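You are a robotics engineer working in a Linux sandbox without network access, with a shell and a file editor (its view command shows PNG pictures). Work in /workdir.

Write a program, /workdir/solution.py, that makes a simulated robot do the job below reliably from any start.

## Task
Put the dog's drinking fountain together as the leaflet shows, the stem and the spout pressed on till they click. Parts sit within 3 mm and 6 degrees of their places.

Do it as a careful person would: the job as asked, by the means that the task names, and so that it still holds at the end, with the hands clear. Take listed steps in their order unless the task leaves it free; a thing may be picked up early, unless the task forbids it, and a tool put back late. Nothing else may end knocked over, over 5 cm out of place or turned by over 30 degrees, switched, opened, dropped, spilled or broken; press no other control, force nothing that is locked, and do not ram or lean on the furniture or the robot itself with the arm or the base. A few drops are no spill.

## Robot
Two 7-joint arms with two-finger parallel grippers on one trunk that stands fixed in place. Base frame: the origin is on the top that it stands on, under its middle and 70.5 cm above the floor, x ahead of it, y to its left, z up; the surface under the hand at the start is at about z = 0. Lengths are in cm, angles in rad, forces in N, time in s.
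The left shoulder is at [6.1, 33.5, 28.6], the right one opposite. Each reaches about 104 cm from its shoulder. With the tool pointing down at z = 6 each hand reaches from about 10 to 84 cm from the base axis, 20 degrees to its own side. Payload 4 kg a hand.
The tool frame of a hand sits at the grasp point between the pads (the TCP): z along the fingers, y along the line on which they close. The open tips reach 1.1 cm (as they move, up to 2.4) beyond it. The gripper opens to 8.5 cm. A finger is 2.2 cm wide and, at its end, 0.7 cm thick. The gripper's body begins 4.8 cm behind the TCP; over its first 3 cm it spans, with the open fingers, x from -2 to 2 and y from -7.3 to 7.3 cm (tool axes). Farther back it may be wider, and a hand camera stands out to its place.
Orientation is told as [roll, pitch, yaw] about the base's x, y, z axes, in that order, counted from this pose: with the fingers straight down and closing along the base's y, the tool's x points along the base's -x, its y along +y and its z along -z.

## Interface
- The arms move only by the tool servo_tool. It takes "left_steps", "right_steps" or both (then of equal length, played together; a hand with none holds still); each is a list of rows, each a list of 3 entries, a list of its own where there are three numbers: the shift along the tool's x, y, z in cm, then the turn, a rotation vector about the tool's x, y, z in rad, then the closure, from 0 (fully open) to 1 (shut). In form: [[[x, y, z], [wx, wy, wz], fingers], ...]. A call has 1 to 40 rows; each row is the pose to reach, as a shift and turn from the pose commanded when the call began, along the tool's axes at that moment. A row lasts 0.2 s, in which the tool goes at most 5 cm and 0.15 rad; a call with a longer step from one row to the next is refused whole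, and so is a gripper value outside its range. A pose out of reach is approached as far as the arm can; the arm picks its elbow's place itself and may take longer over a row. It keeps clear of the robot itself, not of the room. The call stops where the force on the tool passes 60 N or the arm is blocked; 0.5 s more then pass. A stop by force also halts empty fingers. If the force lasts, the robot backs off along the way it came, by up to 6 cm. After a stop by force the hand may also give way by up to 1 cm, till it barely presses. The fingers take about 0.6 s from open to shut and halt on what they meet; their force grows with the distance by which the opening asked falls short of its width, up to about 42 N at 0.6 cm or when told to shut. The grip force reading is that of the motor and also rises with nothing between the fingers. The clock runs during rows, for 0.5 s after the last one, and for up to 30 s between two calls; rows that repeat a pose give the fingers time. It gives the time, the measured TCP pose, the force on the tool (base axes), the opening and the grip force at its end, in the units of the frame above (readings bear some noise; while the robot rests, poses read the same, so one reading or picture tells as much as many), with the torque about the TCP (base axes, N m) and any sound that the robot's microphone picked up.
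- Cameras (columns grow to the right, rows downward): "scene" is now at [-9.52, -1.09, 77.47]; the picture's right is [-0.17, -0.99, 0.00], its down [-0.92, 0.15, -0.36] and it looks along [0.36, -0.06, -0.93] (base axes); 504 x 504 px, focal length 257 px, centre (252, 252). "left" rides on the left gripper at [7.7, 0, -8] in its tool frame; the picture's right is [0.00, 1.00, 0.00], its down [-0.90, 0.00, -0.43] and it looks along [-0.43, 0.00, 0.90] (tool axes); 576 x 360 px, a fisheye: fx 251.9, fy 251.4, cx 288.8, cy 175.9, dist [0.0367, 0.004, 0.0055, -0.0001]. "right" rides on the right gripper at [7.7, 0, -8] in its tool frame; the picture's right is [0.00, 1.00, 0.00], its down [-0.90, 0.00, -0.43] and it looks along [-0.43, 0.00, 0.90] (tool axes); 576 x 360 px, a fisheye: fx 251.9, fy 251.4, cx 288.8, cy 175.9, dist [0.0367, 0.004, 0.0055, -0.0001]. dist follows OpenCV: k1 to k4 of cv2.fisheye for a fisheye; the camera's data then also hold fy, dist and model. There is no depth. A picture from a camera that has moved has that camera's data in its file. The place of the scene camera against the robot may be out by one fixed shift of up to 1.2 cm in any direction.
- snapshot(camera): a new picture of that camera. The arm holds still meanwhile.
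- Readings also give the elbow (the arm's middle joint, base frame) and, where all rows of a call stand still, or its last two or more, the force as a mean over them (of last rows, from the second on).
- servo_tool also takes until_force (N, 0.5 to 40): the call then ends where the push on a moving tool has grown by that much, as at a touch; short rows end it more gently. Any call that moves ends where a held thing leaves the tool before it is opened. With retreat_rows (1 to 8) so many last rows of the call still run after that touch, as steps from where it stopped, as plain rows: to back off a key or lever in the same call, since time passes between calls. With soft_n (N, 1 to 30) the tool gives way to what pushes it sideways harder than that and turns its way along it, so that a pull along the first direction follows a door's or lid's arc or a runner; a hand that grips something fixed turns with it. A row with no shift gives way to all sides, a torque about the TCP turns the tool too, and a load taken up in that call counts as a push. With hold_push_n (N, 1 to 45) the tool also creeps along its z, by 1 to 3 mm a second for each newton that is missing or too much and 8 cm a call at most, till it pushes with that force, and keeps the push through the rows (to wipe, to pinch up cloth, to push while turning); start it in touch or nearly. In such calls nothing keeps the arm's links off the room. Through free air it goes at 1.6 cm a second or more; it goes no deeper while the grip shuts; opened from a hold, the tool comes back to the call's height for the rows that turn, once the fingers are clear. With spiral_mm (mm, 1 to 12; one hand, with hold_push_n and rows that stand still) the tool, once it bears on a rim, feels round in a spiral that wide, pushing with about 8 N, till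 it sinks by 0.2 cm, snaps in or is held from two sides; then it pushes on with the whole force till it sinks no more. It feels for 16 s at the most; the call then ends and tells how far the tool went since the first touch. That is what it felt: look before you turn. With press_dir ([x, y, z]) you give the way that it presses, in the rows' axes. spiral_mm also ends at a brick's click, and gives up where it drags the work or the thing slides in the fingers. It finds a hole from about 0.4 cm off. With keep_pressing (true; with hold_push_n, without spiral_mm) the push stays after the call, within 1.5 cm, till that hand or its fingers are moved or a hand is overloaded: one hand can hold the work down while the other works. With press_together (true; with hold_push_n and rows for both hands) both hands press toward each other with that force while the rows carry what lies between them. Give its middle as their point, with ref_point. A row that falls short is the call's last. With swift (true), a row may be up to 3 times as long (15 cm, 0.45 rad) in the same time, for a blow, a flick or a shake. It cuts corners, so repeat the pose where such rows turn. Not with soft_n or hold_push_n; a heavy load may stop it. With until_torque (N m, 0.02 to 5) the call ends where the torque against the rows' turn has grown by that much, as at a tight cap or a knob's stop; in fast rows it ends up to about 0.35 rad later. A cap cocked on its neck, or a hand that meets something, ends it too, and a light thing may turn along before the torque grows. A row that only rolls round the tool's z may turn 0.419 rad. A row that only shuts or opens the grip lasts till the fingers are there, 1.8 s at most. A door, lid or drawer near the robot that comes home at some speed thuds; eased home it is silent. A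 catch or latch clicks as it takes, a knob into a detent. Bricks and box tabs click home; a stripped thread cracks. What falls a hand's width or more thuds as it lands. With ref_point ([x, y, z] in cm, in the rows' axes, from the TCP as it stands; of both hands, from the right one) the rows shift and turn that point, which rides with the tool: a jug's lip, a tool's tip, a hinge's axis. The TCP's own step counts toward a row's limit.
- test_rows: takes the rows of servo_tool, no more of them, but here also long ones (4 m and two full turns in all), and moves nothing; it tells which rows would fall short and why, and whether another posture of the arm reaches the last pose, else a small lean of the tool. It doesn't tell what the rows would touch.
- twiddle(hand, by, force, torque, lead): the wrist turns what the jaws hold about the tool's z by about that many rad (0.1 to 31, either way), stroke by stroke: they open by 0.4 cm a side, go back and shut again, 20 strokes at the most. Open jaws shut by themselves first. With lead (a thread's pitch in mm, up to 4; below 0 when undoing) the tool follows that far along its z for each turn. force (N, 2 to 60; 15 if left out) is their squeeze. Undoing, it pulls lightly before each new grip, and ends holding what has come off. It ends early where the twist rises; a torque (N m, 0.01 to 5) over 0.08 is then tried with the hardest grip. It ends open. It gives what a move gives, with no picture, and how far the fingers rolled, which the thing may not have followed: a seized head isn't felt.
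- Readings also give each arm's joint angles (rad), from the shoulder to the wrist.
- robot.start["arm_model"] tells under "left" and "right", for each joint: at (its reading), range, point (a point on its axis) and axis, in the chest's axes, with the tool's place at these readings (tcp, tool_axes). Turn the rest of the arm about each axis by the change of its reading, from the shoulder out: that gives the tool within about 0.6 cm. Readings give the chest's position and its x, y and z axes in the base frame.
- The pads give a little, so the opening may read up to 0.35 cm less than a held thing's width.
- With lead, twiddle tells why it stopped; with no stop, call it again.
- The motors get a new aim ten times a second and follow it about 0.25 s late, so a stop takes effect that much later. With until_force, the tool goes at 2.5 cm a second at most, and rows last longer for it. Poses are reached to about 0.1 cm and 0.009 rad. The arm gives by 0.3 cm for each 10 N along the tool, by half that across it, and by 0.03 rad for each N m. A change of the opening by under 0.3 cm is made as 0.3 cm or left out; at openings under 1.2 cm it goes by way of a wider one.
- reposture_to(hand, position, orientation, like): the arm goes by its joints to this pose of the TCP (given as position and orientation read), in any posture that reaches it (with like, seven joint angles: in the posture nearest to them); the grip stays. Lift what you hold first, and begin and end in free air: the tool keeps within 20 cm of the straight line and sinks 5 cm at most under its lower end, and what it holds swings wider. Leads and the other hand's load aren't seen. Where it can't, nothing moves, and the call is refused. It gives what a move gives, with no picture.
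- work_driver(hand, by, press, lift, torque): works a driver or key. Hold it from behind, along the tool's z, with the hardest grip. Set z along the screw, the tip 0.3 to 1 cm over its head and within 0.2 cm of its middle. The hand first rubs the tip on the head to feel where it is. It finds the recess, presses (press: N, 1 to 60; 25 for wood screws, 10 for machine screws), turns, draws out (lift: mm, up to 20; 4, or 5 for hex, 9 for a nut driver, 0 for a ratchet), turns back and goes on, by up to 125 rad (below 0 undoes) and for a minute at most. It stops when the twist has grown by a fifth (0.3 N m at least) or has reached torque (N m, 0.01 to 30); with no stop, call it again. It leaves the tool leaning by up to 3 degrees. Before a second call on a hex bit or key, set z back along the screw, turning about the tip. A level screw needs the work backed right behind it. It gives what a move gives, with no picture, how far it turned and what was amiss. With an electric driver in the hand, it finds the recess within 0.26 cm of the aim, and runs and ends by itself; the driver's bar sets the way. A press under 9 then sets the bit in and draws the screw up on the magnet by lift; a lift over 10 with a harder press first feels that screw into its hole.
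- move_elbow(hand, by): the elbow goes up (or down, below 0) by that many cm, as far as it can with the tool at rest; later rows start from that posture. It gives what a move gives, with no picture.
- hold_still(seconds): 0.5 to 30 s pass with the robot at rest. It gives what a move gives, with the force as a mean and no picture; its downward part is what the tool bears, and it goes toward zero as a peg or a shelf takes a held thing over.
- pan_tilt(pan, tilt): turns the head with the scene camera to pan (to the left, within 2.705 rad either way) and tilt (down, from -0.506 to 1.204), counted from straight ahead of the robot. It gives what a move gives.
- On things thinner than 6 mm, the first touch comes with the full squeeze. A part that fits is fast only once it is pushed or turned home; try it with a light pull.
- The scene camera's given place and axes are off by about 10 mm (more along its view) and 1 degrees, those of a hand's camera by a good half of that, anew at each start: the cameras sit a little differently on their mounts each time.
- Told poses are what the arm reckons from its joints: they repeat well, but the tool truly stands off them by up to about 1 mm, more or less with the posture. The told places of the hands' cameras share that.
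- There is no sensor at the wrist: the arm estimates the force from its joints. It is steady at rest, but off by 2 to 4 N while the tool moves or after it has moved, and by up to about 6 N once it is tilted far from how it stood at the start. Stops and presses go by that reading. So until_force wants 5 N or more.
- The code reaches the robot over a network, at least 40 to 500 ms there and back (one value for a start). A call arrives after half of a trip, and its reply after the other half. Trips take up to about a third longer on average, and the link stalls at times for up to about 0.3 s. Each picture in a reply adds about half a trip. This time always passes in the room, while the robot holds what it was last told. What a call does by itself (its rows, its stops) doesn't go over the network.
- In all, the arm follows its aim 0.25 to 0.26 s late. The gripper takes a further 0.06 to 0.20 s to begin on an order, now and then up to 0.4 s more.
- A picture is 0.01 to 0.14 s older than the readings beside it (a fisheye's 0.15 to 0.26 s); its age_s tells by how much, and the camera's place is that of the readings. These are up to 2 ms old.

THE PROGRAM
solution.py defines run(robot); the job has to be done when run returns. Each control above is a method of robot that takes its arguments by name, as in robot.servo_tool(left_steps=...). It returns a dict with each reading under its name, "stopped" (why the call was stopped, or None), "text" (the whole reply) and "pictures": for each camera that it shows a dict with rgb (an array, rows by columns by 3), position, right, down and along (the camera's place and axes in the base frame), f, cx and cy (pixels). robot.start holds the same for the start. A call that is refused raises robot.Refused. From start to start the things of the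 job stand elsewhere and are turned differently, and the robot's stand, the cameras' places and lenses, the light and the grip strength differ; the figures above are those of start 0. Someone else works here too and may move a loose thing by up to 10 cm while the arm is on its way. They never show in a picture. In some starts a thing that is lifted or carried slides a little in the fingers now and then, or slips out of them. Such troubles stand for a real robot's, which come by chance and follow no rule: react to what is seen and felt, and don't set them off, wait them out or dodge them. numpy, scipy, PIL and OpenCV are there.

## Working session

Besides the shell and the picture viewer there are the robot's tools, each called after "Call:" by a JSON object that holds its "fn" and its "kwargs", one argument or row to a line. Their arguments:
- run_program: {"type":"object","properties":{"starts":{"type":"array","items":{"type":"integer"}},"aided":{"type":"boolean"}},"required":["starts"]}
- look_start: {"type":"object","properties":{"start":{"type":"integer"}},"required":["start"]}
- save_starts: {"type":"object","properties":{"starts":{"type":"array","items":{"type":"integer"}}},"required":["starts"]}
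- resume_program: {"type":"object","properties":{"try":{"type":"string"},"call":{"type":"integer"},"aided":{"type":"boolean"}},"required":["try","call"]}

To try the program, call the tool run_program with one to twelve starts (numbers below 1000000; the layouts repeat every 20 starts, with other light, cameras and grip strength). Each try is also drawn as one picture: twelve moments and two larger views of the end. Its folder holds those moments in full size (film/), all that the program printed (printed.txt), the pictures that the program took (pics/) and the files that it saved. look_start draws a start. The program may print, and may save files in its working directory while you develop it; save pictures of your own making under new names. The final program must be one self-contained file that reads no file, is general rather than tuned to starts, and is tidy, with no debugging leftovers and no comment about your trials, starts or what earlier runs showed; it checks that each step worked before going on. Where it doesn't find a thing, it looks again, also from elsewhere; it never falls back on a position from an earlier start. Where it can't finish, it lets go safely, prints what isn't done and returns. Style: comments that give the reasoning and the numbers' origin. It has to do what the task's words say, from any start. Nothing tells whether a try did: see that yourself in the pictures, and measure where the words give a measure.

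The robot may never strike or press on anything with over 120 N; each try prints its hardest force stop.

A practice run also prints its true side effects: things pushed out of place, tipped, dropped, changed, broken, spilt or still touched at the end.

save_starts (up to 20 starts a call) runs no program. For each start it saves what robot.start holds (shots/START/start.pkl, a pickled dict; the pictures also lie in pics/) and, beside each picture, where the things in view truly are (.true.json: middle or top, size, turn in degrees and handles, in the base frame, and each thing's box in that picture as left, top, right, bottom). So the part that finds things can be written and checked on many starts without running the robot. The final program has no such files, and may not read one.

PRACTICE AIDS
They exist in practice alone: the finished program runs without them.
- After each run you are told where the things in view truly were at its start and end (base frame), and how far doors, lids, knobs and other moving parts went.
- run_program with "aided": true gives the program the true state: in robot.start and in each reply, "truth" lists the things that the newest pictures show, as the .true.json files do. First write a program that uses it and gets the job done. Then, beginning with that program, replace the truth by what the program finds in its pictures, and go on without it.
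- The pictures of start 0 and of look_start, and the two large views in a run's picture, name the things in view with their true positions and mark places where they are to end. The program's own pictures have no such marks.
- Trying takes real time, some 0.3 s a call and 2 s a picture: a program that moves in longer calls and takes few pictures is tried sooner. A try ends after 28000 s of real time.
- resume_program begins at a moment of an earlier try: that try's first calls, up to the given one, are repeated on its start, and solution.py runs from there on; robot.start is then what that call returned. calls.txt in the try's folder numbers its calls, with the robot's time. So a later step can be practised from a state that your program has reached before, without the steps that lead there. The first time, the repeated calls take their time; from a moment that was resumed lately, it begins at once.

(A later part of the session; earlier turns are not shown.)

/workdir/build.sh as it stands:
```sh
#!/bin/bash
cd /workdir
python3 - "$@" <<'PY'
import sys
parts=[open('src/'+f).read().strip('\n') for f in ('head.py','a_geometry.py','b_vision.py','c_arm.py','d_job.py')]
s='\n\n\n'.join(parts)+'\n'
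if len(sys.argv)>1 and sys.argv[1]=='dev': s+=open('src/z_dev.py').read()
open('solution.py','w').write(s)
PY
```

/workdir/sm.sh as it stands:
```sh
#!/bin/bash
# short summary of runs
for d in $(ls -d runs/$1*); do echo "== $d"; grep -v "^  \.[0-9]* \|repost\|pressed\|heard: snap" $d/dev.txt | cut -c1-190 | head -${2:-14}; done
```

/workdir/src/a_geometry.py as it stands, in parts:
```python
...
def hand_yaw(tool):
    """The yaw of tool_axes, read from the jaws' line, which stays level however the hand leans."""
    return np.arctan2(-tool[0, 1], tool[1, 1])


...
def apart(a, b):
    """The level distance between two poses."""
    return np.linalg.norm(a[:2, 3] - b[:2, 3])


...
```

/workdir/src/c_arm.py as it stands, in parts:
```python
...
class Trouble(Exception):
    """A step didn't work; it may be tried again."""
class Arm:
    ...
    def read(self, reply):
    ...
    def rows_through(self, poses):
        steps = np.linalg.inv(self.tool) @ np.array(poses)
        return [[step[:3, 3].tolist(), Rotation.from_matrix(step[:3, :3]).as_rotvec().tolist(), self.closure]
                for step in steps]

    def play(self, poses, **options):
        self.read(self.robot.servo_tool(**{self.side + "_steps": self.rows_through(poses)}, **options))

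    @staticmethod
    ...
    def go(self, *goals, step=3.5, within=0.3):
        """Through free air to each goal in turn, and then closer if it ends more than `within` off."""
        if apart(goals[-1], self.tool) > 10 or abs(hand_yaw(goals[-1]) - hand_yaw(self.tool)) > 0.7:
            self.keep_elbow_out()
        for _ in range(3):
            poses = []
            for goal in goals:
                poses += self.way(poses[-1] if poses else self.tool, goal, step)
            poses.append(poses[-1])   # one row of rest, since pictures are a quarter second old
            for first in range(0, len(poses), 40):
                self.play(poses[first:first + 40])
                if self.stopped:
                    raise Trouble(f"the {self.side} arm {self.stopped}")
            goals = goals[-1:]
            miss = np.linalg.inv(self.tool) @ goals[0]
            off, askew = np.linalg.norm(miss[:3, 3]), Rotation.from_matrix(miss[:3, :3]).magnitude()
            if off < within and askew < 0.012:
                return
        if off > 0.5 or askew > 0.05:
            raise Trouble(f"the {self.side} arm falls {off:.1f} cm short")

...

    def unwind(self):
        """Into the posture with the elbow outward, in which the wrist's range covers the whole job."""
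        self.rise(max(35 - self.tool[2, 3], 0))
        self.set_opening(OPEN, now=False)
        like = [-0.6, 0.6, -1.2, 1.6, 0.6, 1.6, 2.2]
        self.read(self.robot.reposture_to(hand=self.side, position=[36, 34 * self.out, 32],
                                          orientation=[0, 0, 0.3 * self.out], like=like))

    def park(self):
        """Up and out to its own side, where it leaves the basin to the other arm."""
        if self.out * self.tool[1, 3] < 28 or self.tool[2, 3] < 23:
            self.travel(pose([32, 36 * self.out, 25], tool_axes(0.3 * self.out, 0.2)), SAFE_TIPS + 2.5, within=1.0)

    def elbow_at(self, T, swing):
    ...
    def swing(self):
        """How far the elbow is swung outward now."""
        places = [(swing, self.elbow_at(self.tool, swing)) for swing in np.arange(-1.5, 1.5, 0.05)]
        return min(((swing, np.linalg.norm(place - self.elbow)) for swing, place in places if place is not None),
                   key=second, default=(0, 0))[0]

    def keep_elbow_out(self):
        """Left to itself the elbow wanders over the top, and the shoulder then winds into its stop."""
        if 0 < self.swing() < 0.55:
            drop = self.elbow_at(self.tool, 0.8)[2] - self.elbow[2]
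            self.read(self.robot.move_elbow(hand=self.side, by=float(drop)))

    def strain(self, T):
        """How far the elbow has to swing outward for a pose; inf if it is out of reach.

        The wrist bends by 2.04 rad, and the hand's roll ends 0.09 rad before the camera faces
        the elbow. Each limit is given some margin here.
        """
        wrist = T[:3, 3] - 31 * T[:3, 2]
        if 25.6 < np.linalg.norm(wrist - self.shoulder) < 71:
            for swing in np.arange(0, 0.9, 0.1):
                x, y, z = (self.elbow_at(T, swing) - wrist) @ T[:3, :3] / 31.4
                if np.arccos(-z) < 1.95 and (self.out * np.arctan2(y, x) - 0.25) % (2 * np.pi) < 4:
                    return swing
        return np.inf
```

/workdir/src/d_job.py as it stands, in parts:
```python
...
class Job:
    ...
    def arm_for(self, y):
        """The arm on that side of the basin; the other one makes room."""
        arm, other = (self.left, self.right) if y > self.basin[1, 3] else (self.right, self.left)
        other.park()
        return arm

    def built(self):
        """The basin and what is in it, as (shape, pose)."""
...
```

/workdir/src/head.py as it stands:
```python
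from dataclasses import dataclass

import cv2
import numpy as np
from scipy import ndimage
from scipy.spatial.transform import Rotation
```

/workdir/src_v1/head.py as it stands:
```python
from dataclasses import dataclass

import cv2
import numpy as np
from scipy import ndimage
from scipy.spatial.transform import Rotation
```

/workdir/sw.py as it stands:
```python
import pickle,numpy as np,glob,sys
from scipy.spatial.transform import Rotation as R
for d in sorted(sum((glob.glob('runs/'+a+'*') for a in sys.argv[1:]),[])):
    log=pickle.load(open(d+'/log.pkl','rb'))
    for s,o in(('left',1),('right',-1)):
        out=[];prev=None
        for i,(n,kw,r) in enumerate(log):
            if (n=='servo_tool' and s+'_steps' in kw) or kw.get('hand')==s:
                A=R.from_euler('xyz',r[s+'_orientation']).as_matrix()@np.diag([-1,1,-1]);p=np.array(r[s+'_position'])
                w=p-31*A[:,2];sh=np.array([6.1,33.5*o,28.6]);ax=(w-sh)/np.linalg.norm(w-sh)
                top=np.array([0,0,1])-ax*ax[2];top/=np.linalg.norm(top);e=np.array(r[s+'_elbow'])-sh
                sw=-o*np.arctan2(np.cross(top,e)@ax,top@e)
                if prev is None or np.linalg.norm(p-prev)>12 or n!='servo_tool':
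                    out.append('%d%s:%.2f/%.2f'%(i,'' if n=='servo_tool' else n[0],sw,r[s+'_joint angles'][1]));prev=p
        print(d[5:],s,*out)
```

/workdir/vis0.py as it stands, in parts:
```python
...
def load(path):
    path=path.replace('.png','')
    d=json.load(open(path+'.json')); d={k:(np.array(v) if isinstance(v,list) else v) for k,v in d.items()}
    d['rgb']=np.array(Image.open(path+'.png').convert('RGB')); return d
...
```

```bash
cd /workdir && ./sm.sh 014 8; python3 held.py 014; python3 sw.py 014_start4; sed -n '/sleeve/,$p' runs/014_start3/dev.txt | head -20 | cut -c1-150; cat runs/014_start5/dev.txt | head -12 | cut -c1-170
```

```text
== runs/014_start3
   #57 t=96.1 ['stopped in row 11 (left hand): the held thing left the tool; the commanded pose is now the measured one']
the left arm stopped in row 11 (left hand): the held thing left the tool; the commanded pose is now the measured one
the foam sleeve isn't where it was seen; looking again
the foam sleeve isn't where it was seen; looking again
the foam sleeve isn't where it was seen; looking again
the foam sleeve isn't where it was seen; looking again
the foam sleeve isn't where it was seen; looking again
the foam sleeve isn't where it was seen; looking again
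== runs/014_start4
lowest elbow 26.69 cpu 19 t 375.3
== runs/014_start5
Traceback (most recent call last):
  File "solution.py", line 1055, in run
    try: _run(rec)
         ~~~~^^^^^
  File "solution.py", line 1004, in run
    job.prepare(job.left)
    ~~~~~~~~~~~^^^^^^^^^^
  File "solution.py", line 724, in prepare
== runs/014_start6
lowest elbow 36.88 cpu 21 t 319.0
== runs/014_start7
lowest elbow 40.6 cpu 20 t 306.3
== runs/014_start8
   #88 t=139.0 ['the left tool went since the first touch: [0.01, -0.03, -0.77]', 'stopped in row 7 (left hand): it sank and bears again, or is held from two sides; the commanded pose is now
lowest elbow 39.31 cpu 19 t 318.5
014_start3
    #57 LEFT w=(5.47, 8.51)
014_start4
014_start5
014_start6
014_start7
014_start8
014_start4 left 1:0.35/0.39 2r:0.80/0.55 15:0.80/0.71 19m:0.81/0.62 20:1.29/1.15 24:1.52/1.10 26:1.58/1.31 35:1.45/1.31 47:1.52/1.10 49:1.73/1.41 58:1.47/1.32 70:1.56/1.12 72:1.46/1.19 81:1.34/1.18 95:1.57/1.12 97:1.61/1.32 106:0.64/0.51 114m:0.79/0.77 119:1.46/1.04 194:1.22/1.04 198:1.15/1.14 202:1.17/0.91 203:1.06/0.93 219:1.47/1.05
014_start4 right 3:0.67/0.51 4r:0.81/0.55 5:0.81/0.71 9m:0.79/0.59 10:1.27/1.13 14:1.48/1.06 122:1.30/1.09 131:1.29/1.14 144:1.45/1.06 146:1.29/1.08 150:1.24/1.19 154:1.27/0.95 155:0.63/0.53 167:1.48/1.07 171:1.47/1.27 178:1.18/1.03 191:1.44/1.03
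  .24 spot foam sleeve 0.98 [20.4  37.48  0.4 ] err [-0.    0.08  0.  ] tilt 0/0
  .24 spot stem 0.94 [20.45 19.99  0.4 ] err [ 0.15  0.09 -0.05] tilt 0/0
  .24 spot filter holder 0.92 [30.22 33.98  0.4 ] err [0.02 0.08 0.  ] tilt 0/0 yaw -0.1
  .24 spot spout 1.00 [30.42 19.5   0.4 ] err [ 0.12  0.1  -0.05] tilt 0/0
  .26 above pump 0.91 [20.43 27.96  0.4 ] err [ 0.03  0.06 -0.  ] tilt 0/0
  .28 over pump 0.79 [20.43 27.98  0.4 ] err [ 0.03  0.08 -0.  ] tilt 0/0
  .30 both pump 0.00 [20.46 27.96  0.25] err [ 0.06  0.06 -0.15] tilt 0/0
  .30 pregrip pump 0.76 [-1.01  0.09  3.84] err [-0.01  0.04 -0.  ] tilt 0/0
  .32 grip pump 0.68 [-1.02  0.05  3.87] err [ 0.01  0.02 -0.01] tilt 1/0
  .35 grip pump 0.78 [-1.02  0.05  3.87] err [ 0.08  0.05 -0.07] tilt 1/1
  .35 basin  1.00 [24.64 -7.34 -0.02] err [0.14 0.06] yaw 0.2
  .37 grip pump 0.53 [-1.01 -0.    3.89] err [ 0.06  0.03 -0.03] tilt 1/1
  .39 down pump short 0.00 F [ 0.4 -1.5 -1.4] at [24.59 -7.34  0.8 ] lean 0.43
  .45 basin  1.00 [24.6  -7.39 -0.04] err [0.1  0.01] yaw 0.2
  .45 check pump 0.65 [24.68 -7.24  0.78] err [ 0.14  0.09 -0.02] tilt 2/0
  .45 level pump 0.89 [24.64 -7.33  0.8 ] err [ 0.14  0.07 -0.  ] tilt 0/0
  .49 above foam sleeve 0.93 [20.44 37.49  0.4 ] err [0.04 0.09 0.  ] tilt 0/0
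  .51 over foam sleeve 1.00 [20.41 37.48  0.4 ] err [0.01 0.08 0.  ] tilt 0/0
  .53 both foam sleeve 0.00 [20.43 37.46  0.31] err [ 0.03  0.06 -0.09] tilt 0/0
  .53 pregrip foam sleeve 0.99 [-0.55 -0.04  2.68] err [-0.    0.04  0.  ] tilt 0/0
   repost 6.4 left [-1.246, 0.55, -1.827, 1.805, 0.532, 1.501, 2.18] [11.59, 53.69, 64.81]
   repost 9.6 right [-1.246, 0.55, -1.827, 1.805, 0.534, 1.503, 2.178] [11.59, -53.8, 64.81]
  .11 calib  right [-0.05 -0.05  0.08] [-1.  7. -8.] None [[34.6, -0.2, 3.5]]
  .17 calib  right [-0.   -0.07  0.08] [-3.  4. -7.] [34.48 -0.13  0.11] [[34.6, -0.1, 3.5]]
  .19 basin  0.97 [34.52 -0.14  0.  ] err [-0.08 -0.04] yaw 0.3
Traceback (most recent call last):
  File "solution.py", line 1055, in run
    try: _run(rec)
         ~~~~^^^^^
  File "solution.py", line 1004, in run
    job.prepare(job.left)
    ~~~~~~~~~~~^^^^^^^^^^
```

```bash
cd /workdir && cat rp.py mont.py | head -80; ls runs/014_start5/pics | head -30; sed -n 50,64p runs/014_start3/calls.txt | cut -c1-160
```

```text
"""replay: python3 rp.py RUN [call numbers whose notes/fits are drawn...]; uses the run's own solution.py unless NEW=1"""
import sys,glob,os
from dev import *
import dev
G=dev.__dict__
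class Done(BaseException): pass
class Fake:
    class Refused(Exception): pass
    def __init__(s,log): s.log=log; s.i=0; s.start=log[0][2]
    def __getattr__(s,n):
        def f(**kw):
            s.i+=1
            if s.i>=len(s.log) or s.log[s.i][0]!=n or s.i>STOP: print('diverged/ended at',s.i,n); raise Done
            return s.log[s.i][2]
        return f
run_dir=glob.glob('runs/'+sys.argv[1]+'*')[0]; want=[int(a) for a in sys.argv[2:]]; STOP=max(want) if want else 1e9
fake=Fake(pickle.load(open(run_dir+'/log.pkl','rb')))
G['REPLAY']=1; exec(open('src/z_dev.py' if os.environ.get('NEW') else run_dir+'/solution.py').read(),G)
ims=[]; note0=G['Job'].note
def note(self,kind,part,*a):
    note0(self,kind,part,*a)
    if fake.i in want and part is not None and kind not in('down','calib') and a[1] is not None: ims.append(overlay(a[0],[(part.shape,a[1],())],z=4,crop=380))
G['Job'].note=note
try: G['run'](fake)
except Done: pass
if ims: sheet(ims[:12],min(4,len(ims)))
import sys
from PIL import Image, ImageDraw
def mont(files,out,cols=2,scale=1.0,rot=True,crop=None):
    ims=[]
    for f in files:
        im=Image.open(f).convert('RGB')
        if crop: im=im.crop(crop)
        if rot and 'scene' not in f and 'film' not in f: im=im.rotate(180)
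        im=im.resize((int(im.width*scale),int(im.height*scale)),Image.LANCZOS)
        ImageDraw.Draw(im).text((3,3),f.split('/')[-1],fill=(255,255,0))
        ims.append(im)
    w=max(i.width for i in ims);h=max(i.height for i in ims)
    W=Image.new('RGB',(w*cols,h*((len(ims)+cols-1)//cols)))
    for k,i in enumerate(ims): W.paste(i,((k%cols)*w,(k//cols)*h))
    W.save(out)
if __name__=='__main__':
    mont(sys.argv[4:],sys.argv[1],int(sys.argv[2]),float(sys.argv[3]))
000_left.json
000_left.png
000_right.json
000_right.png
000_scene.json
000_scene.png
008_right.json
008_right.png
010_right.json
010_right.png
014_right.json
014_right.png
017_right.json
017_right.png
019_right.json
019_right.png
022_right.json
022_right.png
024_right.json
024_right.png
028_left.json
028_left.png
031_left.json
031_left.png
033_left.json
033_left.png
036_left.json
036_left.png
50 87.4 s servo_tool
51 87.4 s snapshot
52 89.8 s servo_tool
53 89.9 s snapshot
54 91.5 s servo_tool
55 91.6 s snapshot
56 93.4 s servo_tool
57 96.1 s servo_tool
58 96.2 s snapshot
59 97.2 s servo_tool
60 97.2 s snapshot
61 100.0 s servo_tool
62 100.0 s snapshot
63 102.2 s servo_tool
64 102.2 s snapshot
```

```bash
cd /workdir && P=runs/014_start5/pics; Q=runs/014_start3/pics; ls $Q | grep png | sed -n 20,32p | tr '\n' ' '; python3 mont.py v/a.png 2 0.9 $P/028_left.png $P/031_left.png $P/033_left.png $P/019_right.png; cat dev.py
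```

```text
056_left.png 059_left.png 061_left.png 063_left.png 066_left.png 068_left.png 072_left.png 074_left.png 076_left.png 079_left.png 081_left.png 083_left.png 087_left.png import json,pickle,glob,sys,time
from PIL import Image
exec(compile('\n'.join(open('/workdir/src/'+f).read() for f in ('head.py','a_geometry.py','b_vision.py','c_arm.py','d_job.py')),'ALL','exec'))
np.set_printoptions(precision=3,suppress=True,linewidth=170)
from vis0 import load
def overlay(v,items,z=3,crop=None):
    im=cv2.resize(v.rgb.astype(np.uint8),None,fx=z,fy=z,interpolation=cv2.INTER_CUBIC); U=[]
    for shape,T,others in items:
        rows=v.edges(shape,T,others)
        if not len(rows): continue
        px,n=v.trace(rows,T); ok=v.snap_to_edges(rows,T,1.0)[2]; U.append(px)
        for u,o in zip(px,ok): cv2.circle(im,(int((u[0]+.5)*z),int((u[1]+.5)*z)),1,(0,255,0) if o else (255,0,0),-1)
    if crop and U:
        U=np.vstack(U); c=((U.min(0)+U.max(0))/2*z).astype(int); h=int((U.max(0)-U.min(0)).max()*z*0.6)+10
        return Image.fromarray(im).crop((c[0]-h,c[1]-h,c[0]+h,c[1]+h)).resize((crop,crop),Image.LANCZOS)
    return Image.fromarray(im)
def sheet(ims,cols,out='/workdir/v/a.png'):
    w=max(i.width for i in ims);h=max(i.height for i in ims); W=Image.new('RGB',(w*cols,h*((len(ims)+cols-1)//cols)))
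    for k,i in enumerate(ims): W.paste(i,((k%cols)*w,(k//cols)*h))
    W.save(out)
```

View /workdir/v/a.png

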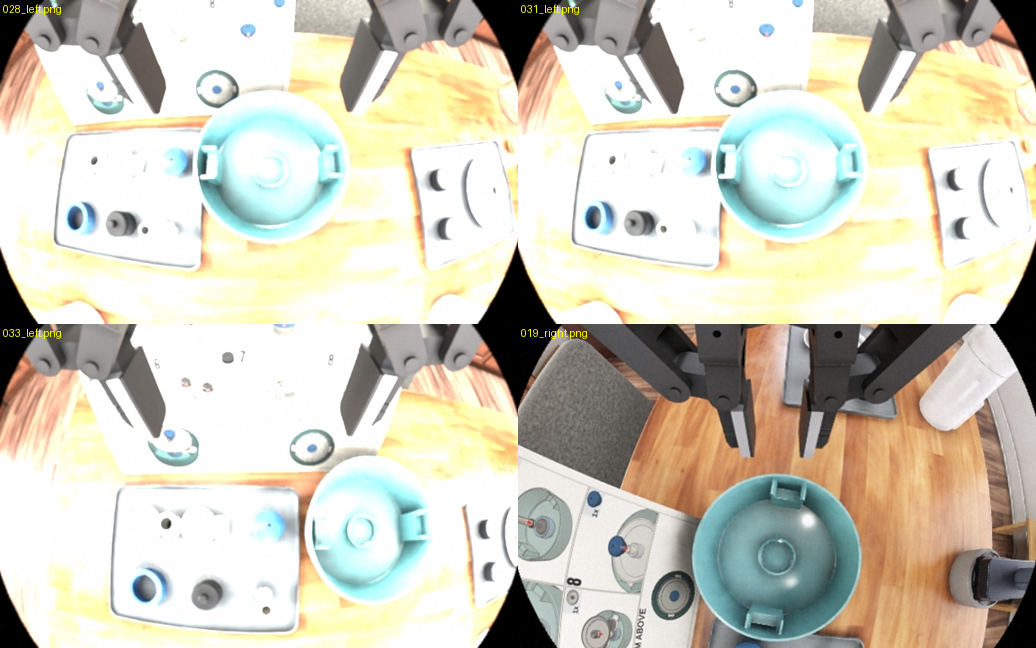

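```bash
cd /workdir && python3 - <<'E'
import glob,numpy as np,json
from PIL import Image
def st(f):
    a=np.asarray(Image.open(f).convert('RGB')).astype(float); c=a[60:340,120:460]
    return '%3d/%2d%%'%(np.median(c),100*(c.min(2)>245).mean())
for s in range(20):
    print(s,*[k+' '+st(glob.glob(f'shots/{s}/pics/*{k}.png')[0]) for k in('left','right','scene')],end=' | ' if s%2==0 else '\n')
for r in ['014_start5','014_start4','014_start6']:
    print(r,*[f.split('/')[-1][:5]+st(f) for f in sorted(glob.glob(f'runs/{r}/pics/*.png'))[:22]])
print(json.load(open('runs/014_start5/pics/028_left.json')))
E
```

```text
0 left 171/ 0% right 100/ 0% scene 132/ 5% | 1 left 134/ 0% right 112/ 0% scene 137/ 2%
2 left 163/ 0% right 118/ 0% scene 124/ 8% | 3 left 149/ 0% right 105/ 0% scene 102/ 0%
4 left 153/ 0% right 103/ 0% scene 101/ 0% | 5 left 254/47% right 120/ 0% scene 113/ 3%
6 left 141/ 0% right 100/ 0% scene 115/ 1% | 7 left 137/ 0% right 109/ 0% scene 111/ 1%
8 left 109/ 0% right 106/ 0% scene 106/ 0% | 9 left 147/ 0% right 129/ 0% scene 119/ 4%
10 left 139/ 0% right 101/ 0% scene 135/19% | 11 left 129/ 0% right 111/ 0% scene 122/ 1%
12 left 151/ 0% right  97/ 0% scene 110/ 2% | 13 left 139/ 0% right 109/ 0% scene 126/ 0%
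14 left 114/ 0% right  97/ 0% scene 104/ 0% | 15 left 148/ 0% right 124/ 0% scene 105/ 0%
16 left 140/ 1% right  93/ 0% scene 111/ 2% | 17 left 124/ 0% right 117/ 0% scene  96/ 0%
18 left 154/ 7% right 115/ 0% scene 124/ 1% | 19 left 157/22% right 112/ 0% scene 103/ 1%
014_start5 000_l254/47% 000_r120/ 0% 000_s113/ 3% 008_r128/ 0% 010_r136/ 0% 014_r132/ 0% 017_r138/ 0% 019_r131/ 0% 022_r121/ 0% 024_r152/ 7% 028_l254/41% 031_l254/40% 033_l254/60% 036_l253/28%
014_start4 000_l153/ 0% 000_r103/ 0% 000_s101/ 0% 008_r117/ 0% 010_r114/ 0% 015_r113/ 0% 017_r115/ 0% 021_l112/ 0% 024_l117/ 0% 028_l125/ 0% 030_l106/ 0% 033_l122/ 0% 036_l102/ 0% 038_l100/ 0% 041_l 98/ 0% 043_l 91/ 0% 047_l 88/ 0% 050_l 75/ 0% 057_l 89/ 0% 060_l103/ 0% 062_l130/ 0% 065_l109/ 0%
014_start6 000_l141/ 0% 000_r100/ 0% 000_s115/ 1% 008_r131/ 0% 011_r128/ 2% 015_r119/ 1% 017_r135/ 1% 021_l123/ 0% 023_l139/ 0% 027_l123/ 2% 029_l119/ 1% 032_l127/ 0% 035_l107/ 0% 037_l114/ 1% 039_l 95/ 0% 042_l105/ 0% 045_l106/ 3% 048_l 91/ 0% 057_l105/ 1% 059_l112/ 2% 062_l132/ 0% 064_l113/ 0%
{'position': [27.11, 1.91, 35.33], 'right': [-0.003, 1.0, -0.0013], 'down': [0.9707, 0.0032, 0.2405], 'along': [0.2406, -0.0006, -0.9707], 'f': 251.9, 'cx': 288.8, 'cy': 175.9, 'fy': 251.4, 'dist': [0.0367, 0.004, 0.0055, -0.0001], 'model': 'fisheye', 'age_s': 0.229}
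```

Call:
{"fn": "save_starts", "kwargs": {
  "starts": [20,21,22,23,24,25,26,27,28,29,30,31,32,33,34,35,36,37,38,39]
}}

```text
shots/20: start.pkl, pics/000_scene.true.json, pics/000_right.true.json, pics/000_left.true.json
shots/21: start.pkl, pics/000_scene.true.json, pics/000_right.true.json, pics/000_left.true.json
shots/22: start.pkl, pics/000_scene.true.json, pics/000_right.true.json, pics/000_left.true.json
shots/23: start.pkl, pics/000_scene.true.json, pics/000_right.true.json, pics/000_left.true.json
shots/24: start.pkl, pics/000_scene.true.json, pics/000_right.true.json, pics/000_left.true.json
shots/25: start.pkl, pics/000_scene.true.json, pics/000_right.true.json, pics/000_left.true.json
shots/26: start.pkl, pics/000_scene.true.json, pics/000_right.true.json, pics/000_left.true.json
shots/27: start.pkl, pics/000_scene.true.json, pics/000_right.true.json, pics/000_left.true.json
shots/28: start.pkl, pics/000_scene.true.json, pics/000_right.true.json, pics/000_left.true.json
shots/29: start.pkl, pics/000_scene.true.json, pics/000_right.true.json, pics/000_left.true.json
shots/30: start.pkl, pics/000_scene.true.json, pics/000_right.true.json, pics/000_left.true.json
shots/31: start.pkl, pics/000_scene.true.json, pics/000_right.true.json, pics/000_left.true.json
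shots/32: start.pkl, pics/000_scene.true.json, pics/000_right.true.json, pics/000_left.true.json
shots/33: start.pkl, pics/000_scene.true.json, pics/000_right.true.json, pics/000_left.true.json
shots/34: start.pkl, pics/000_scene.true.json, pics/000_right.true.json, pics/000_left.true.json
shots/35: start.pkl, pics/000_scene.true.json, pics/000_right.true.json, pics/000_left.true.json
shots/36: start.pkl, pics/000_scene.true.json, pics/000_right.true.json, pics/000_left.true.json
shots/37: start.pkl, pics/000_scene.true.json, pics/000_right.true.json, pics/000_left.true.json
shots/38: start.pkl, pics/000_scene.true.json, pics/000_right.true.json, pics/000_left.true.json
shots/39: start.pkl, pics/000_scene.true.json, pics/000_right.true.json, pics/000_left.true.json
```

Call:
{"fn": "save_starts", "kwargs": {
  "starts": [40,41,42,43,44,45,46,47,48,49,50,51,52,53,54,55,56,57,58,59]
}}

```text
shots/40: start.pkl, pics/000_scene.true.json, pics/000_right.true.json, pics/000_left.true.json
shots/41: start.pkl, pics/000_scene.true.json, pics/000_right.true.json, pics/000_left.true.json
shots/42: start.pkl, pics/000_scene.true.json, pics/000_right.true.json, pics/000_left.true.json
shots/43: start.pkl, pics/000_scene.true.json, pics/000_right.true.json, pics/000_left.true.json
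shots/44: start.pkl, pics/000_scene.true.json, pics/000_right.true.json, pics/000_left.true.json
shots/45: start.pkl, pics/000_scene.true.json, pics/000_right.true.json, pics/000_left.true.json
shots/46: start.pkl, pics/000_scene.true.json, pics/000_right.true.json, pics/000_left.true.json
shots/47: start.pkl, pics/000_scene.true.json, pics/000_right.true.json, pics/000_left.true.json
shots/48: start.pkl, pics/000_scene.true.json, pics/000_right.true.json, pics/000_left.true.json
shots/49: start.pkl, pics/000_scene.true.json, pics/000_right.true.json, pics/000_left.true.json
shots/50: start.pkl, pics/000_scene.true.json, pics/000_right.true.json, pics/000_left.true.json
shots/51: start.pkl, pics/000_scene.true.json, pics/000_right.true.json, pics/000_left.true.json
shots/52: start.pkl, pics/000_scene.true.json, pics/000_right.true.json, pics/000_left.true.json
shots/53: start.pkl, pics/000_scene.true.json, pics/000_right.true.json, pics/000_left.true.json
shots/54: start.pkl, pics/000_scene.true.json, pics/000_right.true.json, pics/000_left.true.json
shots/55: start.pkl, pics/000_scene.true.json, pics/000_right.true.json, pics/000_left.true.json
shots/56: start.pkl, pics/000_scene.true.json, pics/000_right.true.json, pics/000_left.true.json
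shots/57: start.pkl, pics/000_scene.true.json, pics/000_right.true.json, pics/000_left.true.json
shots/58: start.pkl, pics/000_scene.true.json, pics/000_right.true.json, pics/000_left.true.json
shots/59: start.pkl, pics/000_scene.true.json, pics/000_right.true.json, pics/000_left.true.json
```

Call:
{"fn": "save_starts", "kwargs": {
  "starts": [60,61,62,63,64,65,66,67,68,69,70,71,72,73,74,75,76,77,78,79]
}}

```text
shots/60: start.pkl, pics/000_scene.true.json, pics/000_right.true.json, pics/000_left.true.json
shots/61: start.pkl, pics/000_scene.true.json, pics/000_right.true.json, pics/000_left.true.json
shots/62: start.pkl, pics/000_scene.true.json, pics/000_right.true.json, pics/000_left.true.json
shots/63: start.pkl, pics/000_scene.true.json, pics/000_right.true.json, pics/000_left.true.json
shots/64: start.pkl, pics/000_scene.true.json, pics/000_right.true.json, pics/000_left.true.json
shots/65: start.pkl, pics/000_scene.true.json, pics/000_right.true.json, pics/000_left.true.json
shots/66: start.pkl, pics/000_scene.true.json, pics/000_right.true.json, pics/000_left.true.json
shots/67: start.pkl, pics/000_scene.true.json, pics/000_right.true.json, pics/000_left.true.json
shots/68: start.pkl, pics/000_scene.true.json, pics/000_right.true.json, pics/000_left.true.json
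shots/69: start.pkl, pics/000_scene.true.json, pics/000_right.true.json, pics/000_left.true.json
shots/70: start.pkl, pics/000_scene.true.json, pics/000_right.true.json, pics/000_left.true.json
shots/71: start.pkl, pics/000_scene.true.json, pics/000_right.true.json, pics/000_left.true.json
shots/72: start.pkl, pics/000_scene.true.json, pics/000_right.true.json, pics/000_left.true.json
shots/73: start.pkl, pics/000_scene.true.json, pics/000_right.true.json, pics/000_left.true.json
shots/74: start.pkl, pics/000_scene.true.json, pics/000_right.true.json, pics/000_left.true.json
shots/75: start.pkl, pics/000_scene.true.json, pics/000_right.true.json, pics/000_left.true.json
shots/76: start.pkl, pics/000_scene.true.json, pics/000_right.true.json, pics/000_left.true.json
shots/77: start.pkl, pics/000_scene.true.json, pics/000_right.true.json, pics/000_left.true.json
shots/78: start.pkl, pics/000_scene.true.json, pics/000_right.true.json, pics/000_left.true.json
shots/79: start.pkl, pics/000_scene.true.json, pics/000_right.true.json, pics/000_left.true.json
```

Call:
{"fn": "save_starts", "kwargs": {
  "starts": [80,81,82,83,84,85,86,87,88,89,90,91,92,93,94,95,96,97,98,99]
}}

```text
shots/80: start.pkl, pics/000_scene.true.json, pics/000_right.true.json, pics/000_left.true.json
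shots/81: start.pkl, pics/000_scene.true.json, pics/000_right.true.json, pics/000_left.true.json
shots/82: start.pkl, pics/000_scene.true.json, pics/000_right.true.json, pics/000_left.true.json
shots/83: start.pkl, pics/000_scene.true.json, pics/000_right.true.json, pics/000_left.true.json
shots/84: start.pkl, pics/000_scene.true.json, pics/000_right.true.json, pics/000_left.true.json
shots/85: start.pkl, pics/000_scene.true.json, pics/000_right.true.json, pics/000_left.true.json
shots/86: start.pkl, pics/000_scene.true.json, pics/000_right.true.json, pics/000_left.true.json
shots/87: start.pkl, pics/000_scene.true.json, pics/000_right.true.json, pics/000_left.true.json
shots/88: start.pkl, pics/000_scene.true.json, pics/000_right.true.json, pics/000_left.true.json
shots/89: start.pkl, pics/000_scene.true.json, pics/000_right.true.json, pics/000_left.true.json
shots/90: start.pkl, pics/000_scene.true.json, pics/000_right.true.json, pics/000_left.true.json
shots/91: start.pkl, pics/000_scene.true.json, pics/000_right.true.json, pics/000_left.true.json
shots/92: start.pkl, pics/000_scene.true.json, pics/000_right.true.json, pics/000_left.true.json
shots/93: start.pkl, pics/000_scene.true.json, pics/000_right.true.json, pics/000_left.true.json
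shots/94: start.pkl, pics/000_scene.true.json, pics/000_right.true.json, pics/000_left.true.json
shots/95: start.pkl, pics/000_scene.true.json, pics/000_right.true.json, pics/000_left.true.json
shots/96: start.pkl, pics/000_scene.true.json, pics/000_right.true.json, pics/000_left.true.json
shots/97: start.pkl, pics/000_scene.true.json, pics/000_right.true.json, pics/000_left.true.json
shots/98: start.pkl, pics/000_scene.true.json, pics/000_right.true.json, pics/000_left.true.json
shots/99: start.pkl, pics/000_scene.true.json, pics/000_right.true.json, pics/000_left.true.json
```

```bash
cd /workdir && cat > camstat.py <<'E'
import glob,numpy as np,json,cv2
from PIL import Image
rows=[]
for d in glob.glob('shots/*'):
    s=int(d.split('/')[1])
    for k in('left','right','scene'):
        a=np.asarray(Image.open(glob.glob(f'shots/{s}/pics/*{k}.png')[0]).convert('RGB')).astype(np.float32); c=a[60:340,120:460]
        g=c.mean(2); hp=g-cv2.GaussianBlur(g,(0,0),1.0)
        rows.append((s,k,np.median(c),100*(c.min(2)>245).mean(),np.median(abs(hp))/np.median(c)*100,np.percentile(abs(hp),99.5)/np.median(c)*100,np.log(c[...,0].mean()/c[...,2].mean())))
for col,name in((2,'median'),(3,'sat'),(4,'grain'),(5,'sharp'),(6,'cast')):
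    for hand in (True,False):
        r=sorted([x for x in rows if (x[1]!='scene')==hand],key=lambda x:x[col]); f=lambda x:'%d%s:%.3g'%(x[0],x[1][0],x[col])
        print(name,'hand' if hand else 'scene',*map(f,r[:5]),'| mid',f(r[len(r)//2]),'|',*map(f,r[-9:]))
E
python3 camstat.py
```

```text
median hand 61r:81 21r:82 99r:84 58r:87 75r:89 | mid 32r:121 | 65l:179 23l:180 80l:180 25l:183 89l:185 32l:186 24l:197 84l:214 5l:254
median scene 74s:86 47s:91 25s:94 17s:96 96s:99 | mid 34s:114 | 28s:131 0s:132 85s:135 10s:135 1s:137 82s:141 69s:142 71s:157 24s:166
sat hand 3l:0 3r:0 83l:0 84r:0 75r:0 | mid 99l:0.00105 | 41l:20.4 25l:20.7 48l:21.2 19l:22.2 57l:22.7 89l:25.2 24l:28.3 84l:38 5l:47.5
sat scene 3s:0 74s:0 47s:0 45s:0 37s:0 | mid 11s:1.68 | 63s:7.25 31s:7.41 2s:8.36 88s:8.63 69s:8.88 71s:11.4 73s:11.4 10s:19.5 24s:20.9
grain hand 5l:0.209 84l:0.456 86l:0.565 96l:0.588 0l:0.595 | mid 81l:1.08 | 90r:1.6 14r:1.63 25r:1.65 31r:1.69 66r:1.75 61r:1.8 0r:1.81 21r:1.84 58r:1.9
grain scene 82s:1.29 69s:1.35 95s:1.39 30s:1.47 28s:1.49 | mid 81s:2.24 | 15s:2.62 98s:2.65 41s:2.67 87s:2.7 61s:2.71 36s:2.72 19s:2.73 43s:2.95 5s:2.97
sharp hand 41r:8.42 11r:8.68 84r:9.19 23r:9.3 35r:10.4 | mid 16r:19.5 | 28r:32.3 54l:33.1 11l:33.1 19l:33.8 17l:34.6 61r:34.6 8r:36.9 92l:37.2 70l:37.4
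sharp scene 82s:30.9 69s:31.4 30s:31.5 24s:31.7 95s:33.5 | mid 38s:53.3 | 21s:72.7 43s:73.5 72s:73.7 9s:74.7 15s:75.5 98s:78.5 19s:79.1 90s:82 25s:84.8
cast hand 11l:-0.0833 97l:-0.0188 32l:0.00673 84l:0.0655 59l:0.0685 | mid 31l:0.339 | 14r:0.62 26r:0.625 69r:0.633 6r:0.634 66r:0.644 88r:0.645 76r:0.73 99r:0.737 30r:0.821
cast scene 99s:0.0327 97s:0.0791 46s:0.0815 75s:0.122 18s:0.142 | mid 78s:0.295 | 80s:0.386 3s:0.392 14s:0.393 47s:0.397 0s:0.398 49s:0.399 22s:0.411 25s:0.42 8s:0.467
```

```bash
cd /workdir && python3 mont.py v/a.png 4 0.55 $(for s in 5 84 24 32 89 57 19 11; do echo shots/$s/pics/000_left.png; done) $(for s in 61 41 30 84; do echo shots/$s/pics/000_right.png; done)
```

```text
(no output)
```

View /workdir/v/a.png

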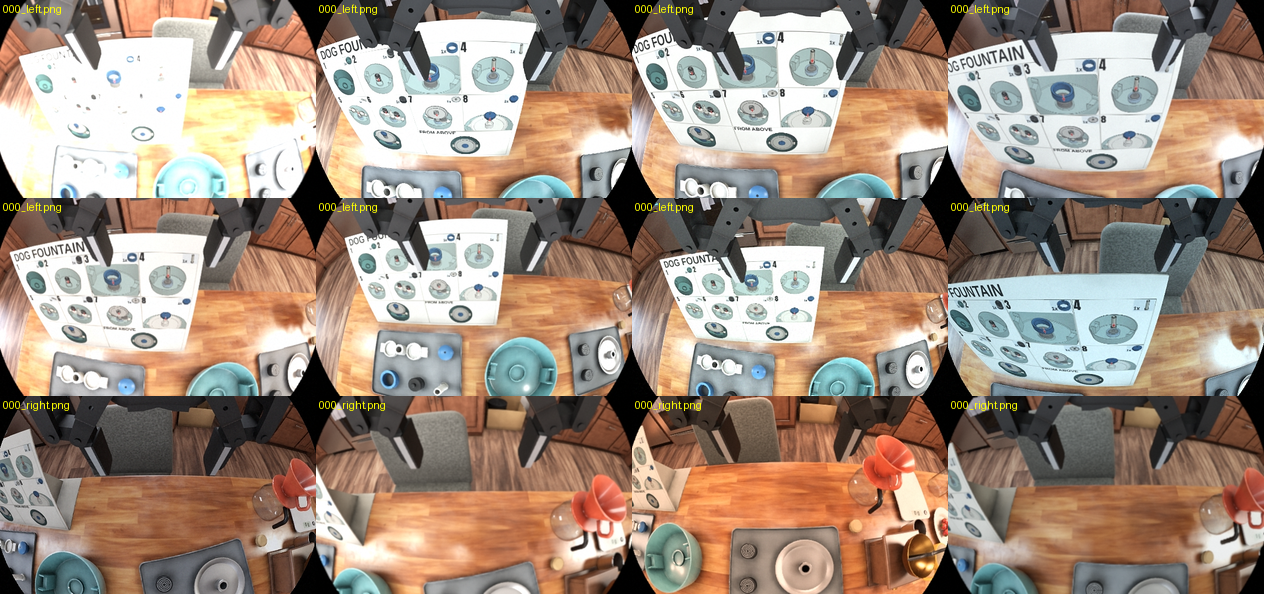

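```bash
cd /workdir && Q=runs/014_start3/pics; python3 mont.py v/a.png 2 0.9 $Q/056_left.png $Q/059_left.png $Q/061_left.png $Q/063_left.png; python3 - <<'E'
import pickle
L=pickle.load(open('runs/014_start3/log.pkl','rb'))
for i in range(52,63):
    n,kw,r=L[i]
    if n=='snapshot': print(i,[(t['centre'],t['tilt']) for t in r['truth'] if t['name']=='foam sleeve'])
    else: print(i,r['time'],r['left_position'],r['left_orientation'],r['left_width'],r['left_grip_force'],len(kw['left_steps']))
print(L[57][2]['text'][-400:])
E
```

```text
52 89.8 [20.65, 37.78, 3.17] [0.0, 0.363, 0.749] 7.45 0.1 9
53 [([20.4, 37.4, 1.6], 0)]
54 91.5 [20.66, 37.79, 3.2] [0.0, 0.361, 0.749] 5.47 2.4 3
55 [([20.3, 37.4, 1.6], 0)]
56 93.4 [20.7, 37.81, 13.79] [0.0, 0.361, 0.749] 5.47 1.4 6
57 96.1 [27.58, 3.77, 13.72] [0.0, 0.361, 0.187] 5.47 1.4 15
58 [([27.1, 3.7, 12.0], 1)]
59 97.2 [27.62, 3.83, 16.77] [-0.003, 0.363, 0.188] 5.47 1.4 2
60 [([27.2, 3.7, 15.1], 1)]
61 100.0 [31.39, 26.65, 24.12] [0.005, 0.223, 0.298] 8.51 0.1 11
62 [([35.4, 18.1, 2.3], 15)]
 angles: [-1.206, 0.606, -1.6, 1.932, 0.473, 1.424, 2.271]
right_elbow: [13.31, -55.27, 63.51]
left joints allow a turn about the tool's z of: [2.094, -6.283]
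chest position: [-0.0, 0.03, 28.58]
chest axes: [[1.0, -0.0001, 0.0], [0.0001, 1.0, 0.0], [0.0, 0.0, 1.0]]
head pan, tilt: [-0.04, 1.201]
stopped in row 11 (left hand): the held thing left the tool; the commanded pose is now the measured one
```

View /workdir/v/a.png

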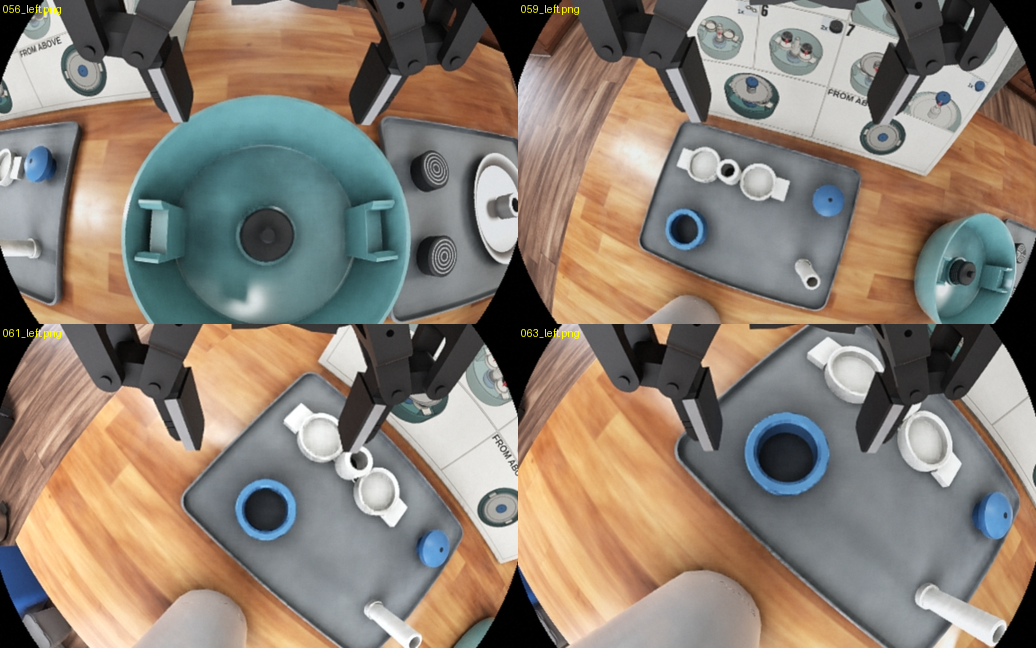

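```bash
cd /workdir
python3 - <<'E'
s=open('src/c_arm.py').read()
s=s.replace('''        if apart(goals[-1], self.tool) > 10 or abs(hand_yaw(goals[-1]) - hand_yaw(self.tool)) > 0.7:
            self.keep_elbow_out()
''','')
i=s.index('    def keep_elbow_out'); j=s.index('    def strain(self, T):')
s=s[:i]+s[j:]
s=s.replace('''        self.read(self.robot.servo_tool(**{self.side + "_steps": self.rows_through(poses)}, **options))
''','''        """Through the poses, until one of the robot's stops ends it.

        The stop for a lost part also comes falsely with a light grip, so pictures decide that.
        """
        while poses:
            self.read(self.robot.servo_tool(**{self.side + "_steps": self.rows_through(poses[:40])}, **options))
            if self.stopped and "left the tool" in self.stopped and "hold_push_n" not in options:
                poses = poses[np.argmin([np.linalg.norm((T - self.tool) * [20, 20, 20, 1]) for T in poses[:40]]):]
            else:
                poses = [] if self.stopped else poses[40:]
''')
s=s.replace('''            for first in range(0, len(poses), 40):
                self.play(poses[first:first + 40])
                if self.stopped:
                    raise Trouble(f"the {self.side} arm {self.stopped}")
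''','''            self.play(poses)
            if self.stopped:
                raise Trouble(f"the {self.side} arm {self.stopped}")
''')
s=s.replace('''        """Up and out to its own side, where it leaves the basin to the other arm."""
        if self.out''','''        """Up and out to its own side, where it leaves the basin to the other arm."""
        if self.wound():
            self.unwind()
        if self.out''')
s=s.replace('''    def unwind(self):''','''    def wound(self):
        """The elbow wanders as the hand moves. Past the top it winds the shoulder into its stop."""
        return self.joints[1] < 0.15 or not 0.15 < self.swing() < 1.3

    def unwind(self):''')
open('src/c_arm.py','w').write(s)
s=open('src/d_job.py').read()
s=s.replace('''        other.park()
        return arm''','''        other.park()
        if arm.wound():
            arm.unwind()
        return arm''')
open('src/d_job.py','w').write(s)
E
./build.sh dev && python3 -c "import solution"
```

```text
(no output)
```

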